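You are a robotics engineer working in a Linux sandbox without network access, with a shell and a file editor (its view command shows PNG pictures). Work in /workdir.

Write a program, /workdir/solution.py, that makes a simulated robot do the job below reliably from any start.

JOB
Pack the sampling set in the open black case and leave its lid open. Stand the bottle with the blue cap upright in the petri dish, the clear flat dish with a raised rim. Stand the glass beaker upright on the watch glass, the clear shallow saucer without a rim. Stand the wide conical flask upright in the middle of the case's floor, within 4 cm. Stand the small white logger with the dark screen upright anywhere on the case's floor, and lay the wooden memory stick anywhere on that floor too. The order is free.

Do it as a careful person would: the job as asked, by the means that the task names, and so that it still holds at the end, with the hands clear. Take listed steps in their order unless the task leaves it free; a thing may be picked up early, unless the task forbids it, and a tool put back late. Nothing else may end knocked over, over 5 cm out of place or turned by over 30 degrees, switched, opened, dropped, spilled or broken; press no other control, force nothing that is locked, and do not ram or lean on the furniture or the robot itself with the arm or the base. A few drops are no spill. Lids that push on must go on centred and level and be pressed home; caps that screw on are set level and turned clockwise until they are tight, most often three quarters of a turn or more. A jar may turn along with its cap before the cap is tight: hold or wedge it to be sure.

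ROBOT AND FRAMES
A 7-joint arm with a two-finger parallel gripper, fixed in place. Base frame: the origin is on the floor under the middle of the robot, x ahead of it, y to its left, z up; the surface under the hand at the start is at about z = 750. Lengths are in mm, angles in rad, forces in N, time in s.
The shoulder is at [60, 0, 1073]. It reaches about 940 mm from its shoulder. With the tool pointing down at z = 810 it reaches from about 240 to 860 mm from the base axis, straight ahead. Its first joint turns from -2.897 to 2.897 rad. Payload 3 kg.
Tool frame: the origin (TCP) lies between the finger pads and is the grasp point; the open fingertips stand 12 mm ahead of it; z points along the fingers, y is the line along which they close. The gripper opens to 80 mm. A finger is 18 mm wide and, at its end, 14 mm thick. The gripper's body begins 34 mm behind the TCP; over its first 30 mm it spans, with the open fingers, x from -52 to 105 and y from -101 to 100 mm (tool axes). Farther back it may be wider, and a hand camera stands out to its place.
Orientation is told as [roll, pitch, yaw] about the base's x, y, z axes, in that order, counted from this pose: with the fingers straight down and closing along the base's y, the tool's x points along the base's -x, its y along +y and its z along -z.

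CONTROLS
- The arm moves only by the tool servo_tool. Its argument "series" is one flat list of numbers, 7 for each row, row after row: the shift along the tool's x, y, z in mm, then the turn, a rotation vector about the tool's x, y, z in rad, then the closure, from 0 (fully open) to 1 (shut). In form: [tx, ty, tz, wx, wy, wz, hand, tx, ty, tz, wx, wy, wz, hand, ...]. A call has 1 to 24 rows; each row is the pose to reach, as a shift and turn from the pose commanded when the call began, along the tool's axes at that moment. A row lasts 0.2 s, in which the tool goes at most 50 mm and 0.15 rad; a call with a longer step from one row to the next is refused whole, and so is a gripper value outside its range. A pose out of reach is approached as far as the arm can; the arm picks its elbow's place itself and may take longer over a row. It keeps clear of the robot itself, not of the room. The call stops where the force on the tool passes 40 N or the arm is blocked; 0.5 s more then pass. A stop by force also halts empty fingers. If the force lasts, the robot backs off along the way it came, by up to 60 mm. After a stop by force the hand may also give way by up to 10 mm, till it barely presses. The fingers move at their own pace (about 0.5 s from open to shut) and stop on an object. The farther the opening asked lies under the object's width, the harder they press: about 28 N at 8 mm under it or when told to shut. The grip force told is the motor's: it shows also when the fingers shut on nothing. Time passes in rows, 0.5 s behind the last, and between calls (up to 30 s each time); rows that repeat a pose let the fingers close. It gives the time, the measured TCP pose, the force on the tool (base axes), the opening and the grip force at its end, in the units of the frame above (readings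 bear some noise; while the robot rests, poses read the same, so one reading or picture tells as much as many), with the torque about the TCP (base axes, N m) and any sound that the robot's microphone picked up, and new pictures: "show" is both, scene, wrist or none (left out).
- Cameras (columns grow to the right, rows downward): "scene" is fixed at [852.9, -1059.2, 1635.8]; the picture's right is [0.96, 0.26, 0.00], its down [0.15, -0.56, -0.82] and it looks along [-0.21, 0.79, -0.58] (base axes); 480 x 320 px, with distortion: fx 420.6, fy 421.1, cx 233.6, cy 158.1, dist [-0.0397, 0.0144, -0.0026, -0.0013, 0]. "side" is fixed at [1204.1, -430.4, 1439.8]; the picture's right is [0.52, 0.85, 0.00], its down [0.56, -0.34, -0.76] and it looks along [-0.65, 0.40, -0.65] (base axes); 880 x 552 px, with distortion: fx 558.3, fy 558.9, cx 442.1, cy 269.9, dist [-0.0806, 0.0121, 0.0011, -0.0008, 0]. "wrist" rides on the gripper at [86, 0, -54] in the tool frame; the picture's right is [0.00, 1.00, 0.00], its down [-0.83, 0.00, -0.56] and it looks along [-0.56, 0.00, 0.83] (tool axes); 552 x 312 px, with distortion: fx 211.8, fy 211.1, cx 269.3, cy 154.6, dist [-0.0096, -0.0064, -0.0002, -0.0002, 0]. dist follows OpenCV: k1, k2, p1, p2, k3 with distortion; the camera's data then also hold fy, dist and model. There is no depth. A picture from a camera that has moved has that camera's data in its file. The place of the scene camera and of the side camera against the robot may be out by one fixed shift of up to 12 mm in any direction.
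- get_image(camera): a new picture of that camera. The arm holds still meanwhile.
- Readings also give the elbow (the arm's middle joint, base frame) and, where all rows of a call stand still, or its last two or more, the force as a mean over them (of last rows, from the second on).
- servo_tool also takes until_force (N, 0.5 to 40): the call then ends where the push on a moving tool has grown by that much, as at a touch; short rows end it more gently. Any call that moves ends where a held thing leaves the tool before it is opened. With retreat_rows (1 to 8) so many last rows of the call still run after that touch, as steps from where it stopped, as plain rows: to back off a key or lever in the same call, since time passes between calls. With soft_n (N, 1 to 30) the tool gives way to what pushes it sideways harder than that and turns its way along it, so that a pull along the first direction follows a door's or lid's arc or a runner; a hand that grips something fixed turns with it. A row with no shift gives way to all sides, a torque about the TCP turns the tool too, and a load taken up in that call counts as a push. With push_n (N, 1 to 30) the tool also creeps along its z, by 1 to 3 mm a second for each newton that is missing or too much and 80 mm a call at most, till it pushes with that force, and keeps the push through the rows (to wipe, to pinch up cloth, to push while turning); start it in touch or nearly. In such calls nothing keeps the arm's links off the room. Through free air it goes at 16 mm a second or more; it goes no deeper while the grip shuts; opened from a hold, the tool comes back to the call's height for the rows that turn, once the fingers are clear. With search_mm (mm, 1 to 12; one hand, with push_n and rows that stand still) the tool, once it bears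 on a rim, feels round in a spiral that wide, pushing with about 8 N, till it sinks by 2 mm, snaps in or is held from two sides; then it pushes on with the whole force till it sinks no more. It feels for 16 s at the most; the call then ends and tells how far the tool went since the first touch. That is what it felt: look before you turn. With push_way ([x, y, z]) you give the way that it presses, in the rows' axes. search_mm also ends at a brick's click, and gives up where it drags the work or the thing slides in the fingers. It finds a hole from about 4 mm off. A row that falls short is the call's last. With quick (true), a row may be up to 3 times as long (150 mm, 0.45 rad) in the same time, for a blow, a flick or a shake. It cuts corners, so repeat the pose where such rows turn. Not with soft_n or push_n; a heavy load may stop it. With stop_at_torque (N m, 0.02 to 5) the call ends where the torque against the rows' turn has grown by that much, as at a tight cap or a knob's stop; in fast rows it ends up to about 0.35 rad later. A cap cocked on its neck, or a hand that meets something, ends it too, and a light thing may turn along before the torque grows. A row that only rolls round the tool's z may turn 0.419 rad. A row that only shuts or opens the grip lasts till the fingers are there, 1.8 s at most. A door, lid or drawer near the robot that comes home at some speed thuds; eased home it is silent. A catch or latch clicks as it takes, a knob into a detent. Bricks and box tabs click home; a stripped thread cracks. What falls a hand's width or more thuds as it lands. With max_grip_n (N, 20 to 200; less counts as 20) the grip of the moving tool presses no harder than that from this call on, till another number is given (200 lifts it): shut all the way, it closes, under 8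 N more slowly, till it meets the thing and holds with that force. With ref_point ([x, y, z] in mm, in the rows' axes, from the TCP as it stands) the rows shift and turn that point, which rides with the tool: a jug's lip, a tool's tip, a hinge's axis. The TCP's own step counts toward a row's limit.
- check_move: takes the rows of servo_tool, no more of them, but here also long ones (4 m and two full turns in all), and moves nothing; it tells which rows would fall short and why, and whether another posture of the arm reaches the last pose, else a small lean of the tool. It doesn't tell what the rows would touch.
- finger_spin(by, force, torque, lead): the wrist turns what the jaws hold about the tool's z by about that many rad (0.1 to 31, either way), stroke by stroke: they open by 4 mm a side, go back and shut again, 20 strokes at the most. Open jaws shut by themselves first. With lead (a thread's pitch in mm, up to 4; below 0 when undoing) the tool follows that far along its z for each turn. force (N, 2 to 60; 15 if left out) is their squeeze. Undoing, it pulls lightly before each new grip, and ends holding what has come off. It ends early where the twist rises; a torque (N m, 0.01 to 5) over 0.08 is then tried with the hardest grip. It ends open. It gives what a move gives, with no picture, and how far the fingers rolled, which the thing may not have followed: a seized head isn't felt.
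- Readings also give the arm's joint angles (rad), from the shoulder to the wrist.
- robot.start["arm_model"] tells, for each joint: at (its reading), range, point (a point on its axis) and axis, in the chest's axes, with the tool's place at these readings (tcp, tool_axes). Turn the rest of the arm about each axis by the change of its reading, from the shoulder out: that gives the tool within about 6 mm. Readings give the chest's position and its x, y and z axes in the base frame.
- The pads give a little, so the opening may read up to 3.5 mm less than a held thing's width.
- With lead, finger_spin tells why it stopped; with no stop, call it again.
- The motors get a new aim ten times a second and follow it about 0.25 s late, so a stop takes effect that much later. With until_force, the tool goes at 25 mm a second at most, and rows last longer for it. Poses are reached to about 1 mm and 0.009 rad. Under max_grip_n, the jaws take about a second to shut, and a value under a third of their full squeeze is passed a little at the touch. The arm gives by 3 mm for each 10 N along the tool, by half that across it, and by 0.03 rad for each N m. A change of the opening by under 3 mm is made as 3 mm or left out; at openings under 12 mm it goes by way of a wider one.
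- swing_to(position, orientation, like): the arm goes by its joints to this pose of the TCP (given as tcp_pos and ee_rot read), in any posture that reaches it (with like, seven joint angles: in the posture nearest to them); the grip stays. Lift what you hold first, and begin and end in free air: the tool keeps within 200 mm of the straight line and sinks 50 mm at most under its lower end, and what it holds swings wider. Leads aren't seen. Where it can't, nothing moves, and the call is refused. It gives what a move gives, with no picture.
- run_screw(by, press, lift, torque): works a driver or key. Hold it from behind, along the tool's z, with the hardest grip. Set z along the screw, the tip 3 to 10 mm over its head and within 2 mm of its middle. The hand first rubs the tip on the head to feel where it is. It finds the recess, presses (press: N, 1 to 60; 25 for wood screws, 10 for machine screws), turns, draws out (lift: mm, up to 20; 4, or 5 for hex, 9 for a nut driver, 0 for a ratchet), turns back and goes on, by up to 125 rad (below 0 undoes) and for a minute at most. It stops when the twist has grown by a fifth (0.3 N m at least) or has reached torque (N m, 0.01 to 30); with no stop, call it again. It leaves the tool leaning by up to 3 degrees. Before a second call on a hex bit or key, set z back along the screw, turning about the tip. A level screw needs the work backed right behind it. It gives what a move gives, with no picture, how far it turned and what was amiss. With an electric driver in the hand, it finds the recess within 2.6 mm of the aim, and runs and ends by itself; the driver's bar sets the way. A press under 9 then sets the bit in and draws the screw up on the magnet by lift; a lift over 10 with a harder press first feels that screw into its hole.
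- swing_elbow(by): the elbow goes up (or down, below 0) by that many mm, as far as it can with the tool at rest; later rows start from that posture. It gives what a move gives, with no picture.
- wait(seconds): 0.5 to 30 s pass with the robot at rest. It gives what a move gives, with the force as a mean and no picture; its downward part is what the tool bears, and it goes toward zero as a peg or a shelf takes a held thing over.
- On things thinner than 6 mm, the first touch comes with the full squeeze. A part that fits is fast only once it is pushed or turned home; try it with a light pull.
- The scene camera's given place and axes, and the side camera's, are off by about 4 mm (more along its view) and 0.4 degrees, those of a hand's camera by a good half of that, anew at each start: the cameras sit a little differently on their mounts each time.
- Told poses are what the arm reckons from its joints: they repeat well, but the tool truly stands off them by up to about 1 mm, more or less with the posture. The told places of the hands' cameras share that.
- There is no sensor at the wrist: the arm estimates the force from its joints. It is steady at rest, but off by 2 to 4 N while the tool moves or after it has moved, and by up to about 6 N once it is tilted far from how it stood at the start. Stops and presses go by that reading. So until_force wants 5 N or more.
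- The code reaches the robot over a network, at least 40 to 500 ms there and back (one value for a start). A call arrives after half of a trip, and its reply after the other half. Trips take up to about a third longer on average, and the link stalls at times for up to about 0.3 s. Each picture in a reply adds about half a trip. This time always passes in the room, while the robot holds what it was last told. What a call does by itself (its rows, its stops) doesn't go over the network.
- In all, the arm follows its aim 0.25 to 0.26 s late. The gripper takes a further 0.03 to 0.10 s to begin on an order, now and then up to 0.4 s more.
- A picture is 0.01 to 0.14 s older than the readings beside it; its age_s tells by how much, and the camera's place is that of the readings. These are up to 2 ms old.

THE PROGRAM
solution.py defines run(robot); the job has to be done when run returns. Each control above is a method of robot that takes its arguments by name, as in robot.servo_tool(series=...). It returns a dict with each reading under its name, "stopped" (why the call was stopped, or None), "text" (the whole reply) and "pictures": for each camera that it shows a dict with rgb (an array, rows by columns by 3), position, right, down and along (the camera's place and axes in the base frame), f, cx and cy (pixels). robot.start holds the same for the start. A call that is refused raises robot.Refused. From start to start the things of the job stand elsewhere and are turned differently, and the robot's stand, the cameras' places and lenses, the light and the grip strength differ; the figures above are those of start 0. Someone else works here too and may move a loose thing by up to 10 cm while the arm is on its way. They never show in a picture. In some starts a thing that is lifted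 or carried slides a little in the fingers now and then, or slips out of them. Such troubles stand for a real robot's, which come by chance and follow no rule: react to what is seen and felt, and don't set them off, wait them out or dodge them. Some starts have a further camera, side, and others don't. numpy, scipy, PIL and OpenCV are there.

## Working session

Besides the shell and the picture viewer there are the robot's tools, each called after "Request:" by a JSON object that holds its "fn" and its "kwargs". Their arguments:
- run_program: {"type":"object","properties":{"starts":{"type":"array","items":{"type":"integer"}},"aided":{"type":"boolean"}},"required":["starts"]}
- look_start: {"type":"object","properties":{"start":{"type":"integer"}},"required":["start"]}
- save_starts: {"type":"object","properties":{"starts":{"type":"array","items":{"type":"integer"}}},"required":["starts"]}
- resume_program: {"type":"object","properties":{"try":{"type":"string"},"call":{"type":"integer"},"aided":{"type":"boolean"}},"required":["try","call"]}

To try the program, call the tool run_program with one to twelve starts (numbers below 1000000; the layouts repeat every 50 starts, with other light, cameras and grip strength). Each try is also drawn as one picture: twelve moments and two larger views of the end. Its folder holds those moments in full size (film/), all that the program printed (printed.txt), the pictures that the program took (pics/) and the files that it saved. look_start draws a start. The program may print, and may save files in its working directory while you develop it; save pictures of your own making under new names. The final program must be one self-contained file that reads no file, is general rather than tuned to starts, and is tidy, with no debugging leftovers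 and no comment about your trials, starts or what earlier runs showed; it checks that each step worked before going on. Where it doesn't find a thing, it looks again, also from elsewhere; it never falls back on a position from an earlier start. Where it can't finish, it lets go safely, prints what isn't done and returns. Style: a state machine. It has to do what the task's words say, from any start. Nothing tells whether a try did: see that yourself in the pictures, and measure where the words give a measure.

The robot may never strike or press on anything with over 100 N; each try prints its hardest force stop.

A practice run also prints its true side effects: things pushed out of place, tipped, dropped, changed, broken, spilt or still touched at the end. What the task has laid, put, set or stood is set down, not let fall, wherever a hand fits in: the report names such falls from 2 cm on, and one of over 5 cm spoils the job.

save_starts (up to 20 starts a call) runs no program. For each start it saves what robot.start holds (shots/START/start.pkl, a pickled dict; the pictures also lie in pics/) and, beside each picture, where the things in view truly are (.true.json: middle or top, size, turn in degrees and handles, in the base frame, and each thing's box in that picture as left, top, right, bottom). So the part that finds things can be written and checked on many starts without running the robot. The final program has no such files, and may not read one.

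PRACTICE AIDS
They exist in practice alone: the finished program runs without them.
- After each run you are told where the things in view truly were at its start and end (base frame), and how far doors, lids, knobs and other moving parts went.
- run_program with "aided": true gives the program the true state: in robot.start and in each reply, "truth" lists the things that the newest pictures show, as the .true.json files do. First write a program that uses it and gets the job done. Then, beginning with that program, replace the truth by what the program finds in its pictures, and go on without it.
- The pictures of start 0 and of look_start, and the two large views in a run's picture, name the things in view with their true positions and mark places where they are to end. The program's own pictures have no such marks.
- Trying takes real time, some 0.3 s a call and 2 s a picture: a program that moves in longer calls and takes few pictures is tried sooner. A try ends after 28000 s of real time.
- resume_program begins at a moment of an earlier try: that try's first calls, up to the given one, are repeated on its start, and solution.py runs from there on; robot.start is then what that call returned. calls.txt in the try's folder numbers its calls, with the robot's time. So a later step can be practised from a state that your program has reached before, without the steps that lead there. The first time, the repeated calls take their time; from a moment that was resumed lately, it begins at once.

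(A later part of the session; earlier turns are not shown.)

```bash
cd /workdir && cat src/i_scout.py
```

```text
# ---------------------------------------------------------------- looking for things

# Stops of the hand's camera: what it aims at and from where, in the frame of the workstation, the case or a thing.
OVERVIEW_STOPS = [((100, -20, 0), (20, -380, 480)), ((260, -450, 0), (0, -480, 480)),
                  ((200, -300, 0), (60, -650, 520)), ((150, -150, 0), (200, -400, 500))]
BENCH_STOPS = [((x, y, 0), (x, y, z)) for x, y, z in (
    (0, -400, 440), (80, -700, 440), (230, -720, 400), (-20, -550, 330), (250, -350, 400),
    (0, -300, 350), (50, -800, 350), (330, -620, 400), (-130, -350, 400))]
COMPUTER_STOPS = [((x, 70, 110), eye) for x, eye in (
    (170, (100, -60, 340)), (170, (260, -60, 340)), (80, (40, -20, 300)),
    (260, (220, -20, 290)), (170, (170, 20, 330)))]
CASE_STOPS = [((0, 20, 10), eye) for eye in (
    (-150, -40, 330), (0, -170, 330), (150, -40, 330), (0, -10, 340), (-130, -130, 290), (130, -130, 290))]
CLOSE_STOPS = [((0, 0, 40), eye) for eye in (
    (-70, 70, 300), (-70, -70, 300), (20, 0, 330), (-160, 0, 270), (30, 130, 320), (30, -130, 320), (-40, 0, 430))]
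TOPPLED_STOPS = [((x, 0, 0), (4 * x, 0, z)) for x, z in ((35, 140), (-35, 140), (0, 260))]
SPOUT_STOPS = [((0, 0, 100), (0, 0, z)) for z in (260, 320, 400)]


def slide_in_hand(kind, frame, tool, view):
    """The way by which a held thing has slid from that frame; nothing unless the picture shows it clearly."""
    matcher, across = kind.looks.matcher(), tool[:3, 1]
    guesses = [moved(frame, aside * np.cross(across, UP) - down * UP)
               for aside, down in grid(range(-12, 13, 6), range(0, 37, 6))]
    fits = [fit(guess, [view], matcher, SHIFT, (9, 6, 3)) for guess in guesses]
    slides = np.array([found[:3, 3] - frame[:3, 3] for found, _ in fits])
    agreed = np.array([agreed for _, agreed in fits]) * (np.abs(slides @ across) < 6) * (slides[:, 2] < 5)
    far = np.linalg.norm(slides - np.outer(slides @ across, across), axis=1) > 6
    unmoved = np.max(agreed[~far], initial=fit(frame, [view], matcher, SHIFT, (4, 3))[1])
    best = np.argmax(agreed)
    return (slides[best] - slides[best] @ across * across) * (agreed[best] > max(unmoved + 0.1, 0.3))


class Scout:
    """Finds the things, taking the hand's camera to where it needs pictures from."""

    def __init__(self, arm, world):
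        self.arm, self.world = arm, world
        self.evidence, self.spout_known = {}, False

    def find_furniture(self):
        """Find the workstation and the case, looking again from high above the bench while they show poorly."""
        world, views = self.world, self.arm.views_in(self.arm.robot.start)
        for stops in ([], OVERVIEW_STOPS[:2], OVERVIEW_STOPS[2:]):
            views += next(self.tour(world.workstation, stops, 2), [])
            world.workstation, first = find_workstation(views)
            world.case, second = find_case(views, world.workstation)
            if min(first, second) > 0.33:
                return True
        return min(first, second) > 0.2

    def refit_furniture(self, views):
        def refitted(frame, hulls, blocks, others):
            better, agreed = fit(frame, views, dark_outline(hulls, blocks, others + world.box), LEVEL, (8, 5, 3))
            return better if agreed > 0.3 else frame

        world, case_blocks = self.world, [CASE_BODY, LID]
        world.case = refitted(world.case, CASE_HULLS, case_blocks, placed([COMPUTER, MONITOR], world.workstation))
        world.workstation = refitted(world.workstation, WORKSTATION_HULLS, [COMPUTER, KEYBOARD],
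                                     placed(case_blocks, world.case))

    def tour(self, frame, stops, least):
        """Look from the stops in turn; from the least number on, yield the pictures taken so far."""
        views = []
        for stop in stops:
            swings = plan_look(self.world, self.arm.joints, self.arm.mount, *apply(frame, stop))
            if swings is not None and self.arm.swing(swings):
                views.append(self.arm.view())
                if len(views) >= least:
                    yield views
        if 0 < len(views) < least:
            yield views

    def seek(self, kind, views, middle, reach, level=None, least=None, blinds=()):
        """Search the pictures for the thing, within reach of the middle and on that level if one is given."""
        world, chart = self.world, Chart(middle, reach, 1.5 if kind in SEAT else 2)
        ground = world.ground(chart, dishes=kind not in SEAT)
        allowed = world.vacant(kind, chart) & (level is None or ground == level)
        frame, agreed = kind.looks.search(views, chart, ground, allowed, [*world.blinds(), *blinds])
        if agreed < (least or kind.looks.least):
            return False
        self.evidence[kind], world.spots[kind] = list(views), spot_of(frame)
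        self.spout_known &= kind is not BEAKER
        return True

    def seek_toppled(self, kind, views, middle, reach):
        """Search the pictures for the thing as toppled, and see from close by whether it is, or stands after all."""
        if kind not in TOPPLED:
            return False
        world, chart, looks = self.world, Chart(middle, reach, 3), TOPPLED[kind].looks
        ground, allowed = world.ground(chart), world.vacant(kind, chart)
        frame, agreed = search_toppled(kind, views, chart, ground, allowed, world.blinds())
        if agreed < looks.least:
            return False
        middle, matcher = apply(frame, [kind.height / 2 * UP])[0], looks.matcher(world.blinds())
        world.toppled[kind] = frame
        close = next(self.tour(flat_pose(*middle, np.arctan2(frame[1, 2], frame[0, 2])), TOPPLED_STOPS, 3), [])
        frame, agreed = fit(world.toppled.pop(kind), views + close, matcher, TUMBLE, (5, 4, 3))
        if self.seek(kind, views + close, middle, 40, least=max(kind.looks.least, agreed - 0.05)):
            return True
        if frame[2, 2] > 0.95 or fit(frame, close, matcher, QUIVER, (3,))[1] < looks.least - 0.05:
            return False
        world.toppled[kind] = key_upwards(frame, views + close, world.blinds()) if kind is LOGGER else frame
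        world.spots[kind] = world.below(middle)
        world.fallen.add(kind)
        return True

    def seek_missing(self, kinds, *where):
        """Seek those of the kinds that aren't known yet; true once all are."""
        return all([kind in self.world.spots or self.seek(kind, *where) for kind in kinds])

    def find_vessels(self):
        for views in self.tour(self.world.workstation, BENCH_STOPS, 2):
            self.refit_furniture(views)
            middle = apply(self.world.workstation, [(150, -530, 0)])[0]
            if self.seek_missing([BOTTLE, BEAKER, FLASK], views[-3:], middle, 520, BENCH_Z):
                break

    def find_small_things(self):
        middle = apply(self.world.workstation, [(170, 110, 0)])[0]
        for views in self.tour(self.world.workstation, COMPUTER_STOPS, 2):
            where = views[-3:], middle, 230, BENCH_Z + COMPUTER_TOP
            if self.seek_missing([LOGGER, STICK], *where):
                self.seek(WHITE_STICK, *where)
                break

    def find_in_case(self):
        """Find the dishes, the black box if it is in or by the case, and whatever else may stand close by."""
        world = self.world
        for views in self.tour(world.case, CASE_STOPS, 4):
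            self.refit_furniture(views)
            world.spots.pop(BOX, None)
            world.box, agreed = find_box(views, world.case)
            world.clutter = find_clutter(views, world.case)
            if world.box:
                world.spots[BOX] = Footprint(world.box).spot
            if self.seek_dishes(list(SEAT), views) and abs(agreed - BOX_LEAST) > 0.05:
                break

    def seek_dishes(self, dishes, views):
        """Seek the dishes afresh, a plainly seen watch glass first, since it could pass for the petri dish."""
        where = views[-4:], self.world.case[:2, 3], 180, FLOOR_LEVEL
        for dish in dishes:
            self.world.spots.pop(dish, None)
        if WATCH_GLASS in dishes:
            self.seek(WATCH_GLASS, *where, least=0.7)
        return self.seek_missing(dishes, *where)

    def find_dishes_again(self, dishes):
        return any(self.seek_dishes(dishes, views) for views in self.tour(self.world.case, CASE_STOPS, 4))

    def find_again(self, kind, near):
        """Look from above for a thing that should be near that point; true if it is found."""
        frame = flat_pose(*near[:3], np.arctan2(near[1], near[0]))
        for views in self.tour(frame, CLOSE_STOPS, 2):
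            stands = self.seek(kind, views[-3:], near, 170)
            doubtful = kind in self.world.fallen or (len(views) > 2 and not stands)
            if (doubtful and self.seek_toppled(kind, views[-3:], near, 200)) or stands:
                return True
        return False

    def find_anywhere(self, kind):
        """Look for a thing on the bench, on the computer and in the case; true if it is found."""
        world = self.world
        for frame, stops, reach in ((world.case, CASE_STOPS, 260), (world.workstation, BENCH_STOPS, 300),
                                    (world.workstation, COMPUTER_STOPS, 300)):
            for views in self.tour(frame, stops, 2):
                middle = np.mean([view.on_level(view.centre, BENCH_Z)[0] for view in views[-2:]], 0)
                where = views[-3:], middle, reach
                if self.seek(kind, *where) and self.find_again(kind, world.spots.pop(kind)):
                    return True
                if kind in world.fallen and self.seek_toppled(kind, *where):
                    return True
        return False

    def finds_elsewhere(self, dish, views, blinds=()):
        """Whether the pictures show the dish's spot, but the dish clearly better at another, which is then noted."""
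        world, before, solids = self.world, self.world.spots[dish], [*self.world.blinds(), *blinds]
        if any(view.sees(before[:3] + ring(dish.radius, dish.height), solids).mean() > 0.4 for view in views):
            agreed = dish.looks.refit(spot_frame(before), views, solids)[1]
            self.seek(dish, views, world.case[:2, 3], 180, FLOOR_LEVEL, max(0.45, agreed + 0.18), blinds)
        return np.linalg.norm(world.spots[dish][:2] - before[:2]) > 3

    def shows(self, kind, view, least, leeway):
        """Whether the picture shows the thing at its spot; along the line of sight it tells little."""
        known = spot_frame(self.world.spots[kind])
        frame, agreed = kind.looks.refit(known, [view], self.world.blinds())
        off, sight = frame[:3, 3] - known[:3, 3], unit(known[:3, 3] + kind.height * UP - view.eye)
        return agreed > least and np.linalg.norm(off - 0.7 * (off @ sight) * sight) < leeway

    def shows_toppled(self, kind, view):
        matcher = TOPPLED[kind].looks.matcher(self.world.blinds())
        return fit(self.world.toppled[kind], [view], matcher, QUIVER, (5, 3))[1] > 0.2

    def confirm(self, kind, view, least, leeway):
        """Whether the picture shows the thing at its spot, which is then fitted anew to all pictures that do."""
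        if not self.shows(kind, view, least, leeway):
            return False
        self.evidence[kind].append(view)
        frame = kind.looks.refit(spot_frame(self.world.spots[kind]), self.evidence[kind], self.world.blinds())[0]
        self.world.spots[kind] = spot_of(frame)
        return True

    def find_spout(self):
        """Look down on the beaker to see how it is turned; false if it is gone."""
        spots = self.world.spots
        views = next(self.tour(spot_frame(spots[BEAKER]), SPOUT_STOPS, 1), [])
        if not all(self.confirm(BEAKER, view, 0.3, 4) for view in views):
            return False
        spots[BEAKER][3], self.spout_known = spout_yaw(spot_frame(spots[BEAKER]), self.evidence[BEAKER]), True
        return True
```

```bash
cd /workdir && grep -n "passed its limit\|toppled flask\|relocate" runs/036_start435/log.txt | cut -c1-220 | head -40; wc -l src/*.py
```

```text
208:relocate flask
215:  toppled flask 0.29 e[ 31.1  29.1 -40.3] t99/0 1s
219:  toppled flask 0.45 e[ 63.  149.2 -28. ] t75/0 2s
228:    135 swing 211 [612.5, 7.7, 898.8] [0.6, 2.6, 3.7] 79.9 0.2 the force on the tool passed its limit at 45 N (the readings are from after the stop); the commanded ['stops so far: 1, the hardest at 45 N']
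260:relocate flask
266:  toppled flask 0.30 e[ 59.2  -5.4 -40.3] t99/0 1s
288:relocate flask
295:  toppled flask 0.44 e[-21.4 124.4 -24. ] t74/0 2s
299:  toppled flask 0.43 e[-21.7 127.5 -29.3] t75/0 2s
321:relocate flask
328:  toppled flask 0.46 e[-23.6 136.  -24.2] t77/0 2s
337:    203 swing 303 [611.5, 7.8, 901.8] [0.5, 1.8, 5.3] 79.9 0.2 the force on the tool passed its limit at 40 N (the readings are from after the stop); the commanded ['stops so far: 2, the hardest at 45 N']
398:SUMMARY woo log bea1 bot0 fla8 729s calls238 stop@hoist flask:stopped in row 5: the held thing left the tool; the commande; recover flask; relocate flask; stop@relocate flask:the force on the tool passed its limit at
   203 src/a_arm.py
   134 src/b_shapes.py
   326 src/c_view.py
    67 src/d_find.py
   138 src/d_looks.py
    99 src/d_more.py
   108 src/e_things.py
    94 src/e_toppled.py
   182 src/f_plan.py
   259 src/g_world.py
   146 src/g_zroom.py
    78 src/h_robot.py
   213 src/i_scout.py
   327 src/j_job.py
  2374 total
```

```bash
cd /workdir && sed -n 195,345p runs/036_start435/log.txt | cut -c1-200
```

```text
  shows flask True 0.40 shift 0.4
grasp flask
    113 servo 178 [561.1, -25.6, 873.1] [0.3, 1.3, -0.1] 70.3 0.1  
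    114 servo 179 [561.1, -25.6, 873.2] [0.8, 1.4, 0.1] 35.9 35.8  
    115 servo 180 [561.2, -25.6, 873.1] [0.8, 1.2, 0.0] 35.9 21.9  
    116 servo 181 [561.4, -25.6, 897.6] [-0.2, 0.7, -4.0] 35.9 21.8  
try_hold flask
    117 pic [562.0, -26.0, 847.0] [774.0, 920.0] 161.0 0
  slide [ 0. -0.  0.] true [ 0.8 -0.1 -1. ] 0
hoist flask
    118 servo 183 [561.3, -25.7, 929.7] [0.3, 1.3, -2.8] 33.3 0.0 stopped in row 5: the held thing left the tool; the commanded pose is now the measured one 
recover flask
    119 servo 184 [561.4, -25.9, 929.9] [0.3, 1.6, -2.7] 79.9 0.0  
relocate flask
    120 swing 186 [553.6, -97.7, 1116.2] [0.9, 1.0, -1.3] 79.9 0.0  
    121 swing 188 [570.3, -48.6, 924.6] [-0.4, 1.3, -0.9] 79.9 0.2  
    122 pic [553.0, -28.0, 822.0] [750.0, 895.0] 149.0 0
    123 swing 190 [550.5, -81.6, 967.4] [0.4, 1.1, -0.8] 79.9 0.0  
    124 pic [553.0, -28.0, 822.0] [750.0, 895.0] 149.0 0
  search flask 2 0.50 e[-1.4 -0.5] z0 0.2s
  toppled flask 0.29 e[ 31.1  29.1 -40.3] t99/0 1s
    125 swing 194 [593.7, -60.7, 982.8] [0.0, 3.5, -1.8] 79.9 0.0  
    126 pic [553.0, -28.0, 822.0] [750.0, 895.0] 149.0 0
  search flask 3 0.55 e[-0.8 -0.3] z0 0.3s
  toppled flask 0.45 e[ 63.  149.2 -28. ] t75/0 2s
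    127 swing 198 [577.8, -7.7, 1209.5] [-0.4, 2.0, -1.0] 79.9 0.1  
    128 swing 200 [634.5, 182.3, 1067.2] [-0.1, 0.8, 0.6] 79.9 0.0  
    129 swing 202 [634.3, 182.5, 897.7] [0.6, 0.6, -1.6] 79.9 0.1  
    130 pic [553.0, -28.0, 822.0] [750.0, 895.0] 149.0 0
    131 swing 203 [634.1, 182.1, 1067.0] [0.3, 1.3, 0.1] 79.9 0.2  
    132 swing 205 [524.8, 57.3, 1261.8] [1.5, 0.6, -1.7] 79.9 0.1  
    133 swing 207 [535.4, -116.4, 1082.9] [0.2, 3.7, -1.2] 79.9 0.1  
    134 swing 210 [609.9, 7.5, 943.3] [0.6, 1.8, 0.4] 79.9 0.0  
    135 swing 211 [612.5, 7.7, 898.8] [0.6, 2.6, 3.7] 79.9 0.2 the force on the tool passed its limit at 45 N (the readings are from after the stop); the commanded ['stops so far: 1, the hardest at 45
    136 swing 212 [611.8, 8.4, 957.9] [2.2, 1.2, -2.2] 79.9 0.1  ['stops so far: 1, the hardest at 45 N']
    137 swing 213 [516.4, -74.9, 1007.8] [0.5, 3.0, -0.4] 79.9 0.0  ['stops so far: 1, the hardest at 45 N']
    138 swing 215 [474.2, 31.6, 1268.0] [0.2, 2.5, -0.8] 79.9 0.0  ['stops so far: 1, the hardest at 45 N']
    139 swing 217 [511.4, 221.2, 1049.0] [2.7, 3.2, -0.8] 79.9 0.0  ['stops so far: 1, the hardest at 45 N']
    140 swing 218 [635.2, 155.4, 958.1] [1.5, 1.6, -2.2] 79.9 0.0  ['stops so far: 1, the hardest at 45 N']
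    141 pic [553.0, -28.0, 822.0] [750.0, 895.0] 149.0 0
  search flask 5 0.24 e[ 64.9 125.4] z4 0.2s
choose flask
  plan flask w35 tilt30 n3 3s
approach flask
    142 swing 222 [576.4, 248.0, 1181.0] [2.0, 0.1, -0.8] 79.9 0.0  ['stops so far: 1, the hardest at 45 N']
    143 swing 225 [568.0, -56.9, 1100.5] [1.5, 2.3, 0.2] 79.9 0.0  ['stops so far: 1, the hardest at 45 N']
    144 swing 226 [560.2, -59.9, 930.7] [0.2, 1.8, -0.8] 79.9 0.1  ['stops so far: 1, the hardest at 45 N']
    145 pic [553.0, -28.0, 822.0] [750.0, 895.0] 149.0 0
  confirm flask True 0.41 shift 1.1 single e[ 0.3 -0.5] z0 now e[-0.7 -0.3] z0 
    146 servo 227 [560.1, -59.8, 930.7] [0.2, 1.9, -1.0] 69.9 0.0  ['stops so far: 1, the hardest at 45 N']
    147 servo 229 [555.9, -43.1, 902.0] [1.1, 1.1, -0.6] 69.9 0.0  ['stops so far: 1, the hardest at 45 N']
    148 pic [553.0, -28.0, 822.0] [750.0, 895.0] 149.0 0
  shows flask True 0.55 shift 0.4
grasp flask
    149 servo 231 [552.4, -28.5, 874.2] [0.8, 0.8, -1.8] 69.9 0.1  ['stops so far: 1, the hardest at 45 N']
    150 servo 232 [552.4, -28.5, 874.2] [0.8, 0.9, -2.1] 35.1 36.2  ['stops so far: 1, the hardest at 45 N']
    151 servo 233 [552.5, -28.5, 874.2] [0.8, 0.9, -2.1] 35.1 21.9  ['stops so far: 1, the hardest at 45 N']
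    152 servo 235 [552.0, -28.2, 899.4] [0.2, 0.9, -4.3] 36.6 21.7  ['stops so far: 1, the hardest at 45 N']
try_hold flask
    153 pic [550.0, -23.0, 827.0] [753.0, 901.0] 153.0 1
  slide [ -1.1   4.1 -23.3] true [ -2.3   5.3 -22. ] 1
    154 servo 237 [552.1, -28.2, 895.5] [0.4, 1.4, -2.2] 36.6 21.7 stopped in row 6: the force on the tool changed by as much as was asked; the commanded pose now lies ['stops so far: 1, the hardest a
release flask
    155 servo 238 [552.2, -28.2, 895.6] [0.4, 1.5, -2.2] 70.7 0.0  ['stops so far: 1, the hardest at 45 N']
    156 servo 240 [560.3, -59.7, 951.7] [-0.5, 2.2, -3.6] 70.7 0.1  ['stops so far: 1, the hardest at 45 N']
relocate flask
    157 swing 241 [559.9, -47.1, 925.2] [0.4, 1.2, -2.1] 70.7 0.0  ['stops so far: 1, the hardest at 45 N']
    158 pic [548.0, -23.0, 822.0] [750.0, 895.0] 153.0 0
    159 swing 243 [540.9, -80.6, 967.5] [1.1, 2.0, -0.8] 70.7 0.0  ['stops so far: 1, the hardest at 45 N']
    160 pic [548.0, -23.0, 822.0] [750.0, 895.0] 153.0 0
  search flask 2 0.61 e[-0.2 -2. ] z0 0.2s
  toppled flask 0.30 e[ 59.2  -5.4 -40.3] t99/0 1s
choose flask
  plan flask w35 tilt30 n1 2s
approach flask
    161 swing 249 [555.5, -56.6, 930.2] [0.4, 1.3, 0.8] 70.7 0.0  ['stops so far: 1, the hardest at 45 N']
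    162 pic [548.0, -23.0, 822.0] [750.0, 895.0] 153.0 0
  confirm flask True 0.45 shift 1.3 single e[ 0.9 -1.3] z0 now e[-0.1 -1.7] z0 
    163 servo 251 [552.5, -40.2, 901.5] [1.0, 1.3, -0.1] 70.7 0.1  ['stops so far: 1, the hardest at 45 N']
    164 pic [548.0, -23.0, 822.0] [750.0, 895.0] 153.0 0
  shows flask True 0.57 shift 1.1
grasp flask
    165 servo 253 [547.6, -24.3, 873.6] [-0.4, 1.2, -1.1] 70.7 0.1  ['stops so far: 1, the hardest at 45 N']
    166 servo 254 [547.8, -24.4, 873.9] [0.2, 1.4, -1.0] 35.1 36.5  ['stops so far: 1, the hardest at 45 N']
    167 servo 255 [547.8, -24.4, 873.9] [0.0, 1.3, -0.9] 35.1 22.0  ['stops so far: 1, the hardest at 45 N']
    168 servo 257 [547.5, -24.8, 899.4] [-0.1, 0.5, -2.2] 36.3 21.0  ['stops so far: 1, the hardest at 45 N']
try_hold flask
    169 pic [547.0, -23.0, 834.0] [762.0, 907.0] 150.0 0
  slide [ -0.8   3.  -11.5] true [ -0.9   1.7 -13. ] 0
    170 servo 259 [547.9, -24.5, 887.6] [-0.9, 0.1, 0.5] 36.3 21.4 stopped in row 9: the force on the tool changed by as much as was asked; the commanded pose now lies ['stops so far: 1, the hardest a
release flask
    171 servo 260 [547.9, -24.5, 887.6] [-0.9, 0.6, 0.2] 70.3 0.1  ['stops so far: 1, the hardest at 45 N']
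    172 servo 262 [555.9, -56.5, 944.0] [0.3, 1.6, -2.4] 70.3 0.0  ['stops so far: 1, the hardest at 45 N']
relocate flask
    173 swing 263 [555.6, -43.9, 924.7] [1.1, 0.8, -1.4] 70.3 0.1  ['stops so far: 1, the hardest at 45 N']
  MOVED conical flask [548. -23. 822.] [632.  -5. 822.] 0
    174 pic [632.0, -5.0, 822.0] [750.0, 895.0] 150.0 0
    175 swing 265 [536.9, -76.8, 967.3] [2.4, 1.5, -1.7] 70.3 0.0  ['stops so far: 1, the hardest at 45 N']
    176 pic [632.0, -5.0, 822.0] [750.0, 895.0] 150.0 0
  search flask 2 0.54 e[-1.7 -0.9] z0 0.2s
  toppled flask 0.44 e[-21.4 124.4 -24. ] t74/0 2s
    177 swing 269 [579.7, -56.5, 982.4] [-0.3, 1.2, 0.0] 70.3 0.1  ['stops so far: 1, the hardest at 45 N']
    178 pic [632.0, -5.0, 822.0] [750.0, 895.0] 150.0 0
  search flask 3 0.58 e[-1.1 -0.9] z0 0.4s
  toppled flask 0.43 e[-21.7 127.5 -29.3] t75/0 2s
choose flask
  plan flask w35 tilt45 n1 2s
approach flask
    179 swing 274 [654.1, -46.6, 922.0] [0.9, 2.2, -0.2] 70.3 0.0  ['stops so far: 1, the hardest at 45 N']
    180 pic [632.0, -5.0, 822.0] [750.0, 895.0] 150.0 0
  confirm flask True 0.58 shift 2.1 single e[ 0.5 -2.3] z0 now e[-0.7 -1.4] z0 
    181 servo 276 [642.2, -25.3, 898.1] [3.1, 0.9, -1.4] 70.3 0.0  ['stops so far: 1, the hardest at 45 N']
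    182 pic [632.0, -5.0, 822.0] [750.0, 895.0] 150.0 0
  shows flask True 0.55 shift 1.0
grasp flask
    183 servo 278 [631.5, -6.3, 875.9] [2.1, 2.4, -0.2] 70.3 0.0  ['stops so far: 1, the hardest at 45 N']
    184 servo 279 [631.5, -6.4, 875.8] [2.2, 2.5, 0.0] 36.3 35.6  ['stops so far: 1, the hardest at 45 N']
    185 servo 280 [631.6, -6.4, 875.8] [2.4, 2.5, -0.2] 36.3 21.7  ['stops so far: 1, the hardest at 45 N']
    186 servo 282 [631.0, -5.8, 900.8] [2.0, 2.3, -3.6] 36.3 22.2  ['stops so far: 1, the hardest at 45 N']
try_hold flask
    187 pic [631.0, -5.0, 848.0] [775.0, 920.0] 150.0 0
  slide [-0.  0. -0.] true [-0.3  1.4 -0. ] 0
hoist flask
    188 servo 283 [631.4, -5.8, 931.2] [1.7, 2.8, -0.7] 34.0 0.1 stopped in row 4: the held thing left the tool; the commanded pose is now the measured one ['stops so far: 1, the hardest at 45 N']
recover flask
    189 servo 284 [631.4, -5.8, 931.1] [1.9, 3.0, -0.9] 79.9 0.0  ['stops so far: 1, the hardest at 45 N']
relocate flask
    190 swing 285 [645.0, -76.8, 983.3] [1.4, 1.5, -1.5] 79.9 0.1  ['stops so far: 1, the hardest at 45 N']
    191 swing 287 [623.8, -38.9, 923.2] [-0.2, 0.8, -0.5] 79.9 0.1  ['stops so far: 1, the hardest at 45 N']
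    192 pic [638.0, -14.0, 822.0] [750.0, 895.0] 149.0 0
    193 swing 288 [612.8, -79.5, 960.5] [-0.1, 1.4, -2.5] 79.9 0.1  ['stops so far: 1, the hardest at 45 N']
    194 pic [638.0, -14.0, 822.0] [750.0, 895.0] 149.0 0
  search flask 2 0.61 e[-0.7 -0.7] z0 0.2s
  toppled flask 0.46 e[-23.6 136.  -24.2] t77/0 2s
    195 swing 292 [597.3, -30.8, 1189.2] [0.3, 1.6, -2.5] 79.9 0.1  ['stops so far: 1, the hardest at 45 N']
    196 swing 294 [632.9, 182.9, 1071.3] [1.0, 0.3, -1.0] 79.9 0.1  ['stops so far: 1, the hardest at 45 N']
    197 swing 295 [632.8, 182.7, 901.9] [-0.1, 1.5, -1.5] 79.9 0.1  ['stops so far: 1, the hardest at 45 N']
    198 pic [638.0, -14.0, 822.0] [750.0, 895.0] 149.0 0
    199 swing 296 [632.8, 183.3, 1071.5] [0.5, 1.1, -1.5] 79.9 0.0  ['stops so far: 1, the hardest at 45 N']
    200 swing 298 [522.7, 57.4, 1265.0] [1.4, 1.9, -2.3] 79.9 0.0  ['stops so far: 1, the hardest at 45 N']
    201 swing 300 [533.1, -114.9, 1086.7] [0.0, 1.8, -1.4] 79.9 0.0  ['stops so far: 1, the hardest at 45 N']
    202 swing 301 [607.5, 8.8, 946.6] [1.7, -0.5, -1.2] 79.9 0.1  ['stops so far: 1, the hardest at 45 N']
    203 swing 303 [611.5, 7.8, 901.8] [0.5, 1.8, 5.3] 79.9 0.2 the force on the tool passed its limit at 40 N (the readings are from after the stop); the commanded ['stops so far: 2, the hardest at 45
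    204 swing 304 [611.3, 8.2, 961.4] [1.9, 2.2, -1.2] 79.9 0.1  ['stops so far: 2, the hardest at 45 N']
    205 swing 305 [515.4, -74.6, 1011.7] [1.9, 1.5, -0.5] 79.9 0.2  ['stops so far: 2, the hardest at 45 N']
    206 swing 307 [472.7, 33.0, 1270.6] [0.9, 1.5, -3.1] 79.9 0.1  ['stops so far: 2, the hardest at 45 N']
    207 swing 309 [626.9, 183.9, 1105.7] [2.3, 1.1, -0.1] 79.9 0.1  ['stops so far: 2, the hardest at 45 N']
    208 swing 310 [633.5, 157.4, 962.3] [1.6, 1.8, -0.5] 79.9 0.2  ['stops so far: 2, the hardest at 45 N']
    209 pic [638.0, -14.0, 822.0] [750.0, 895.0] 149.0 0
  search flask 4 0.25 e[-27.4 109.8] z4 0.1s
choose flask
```

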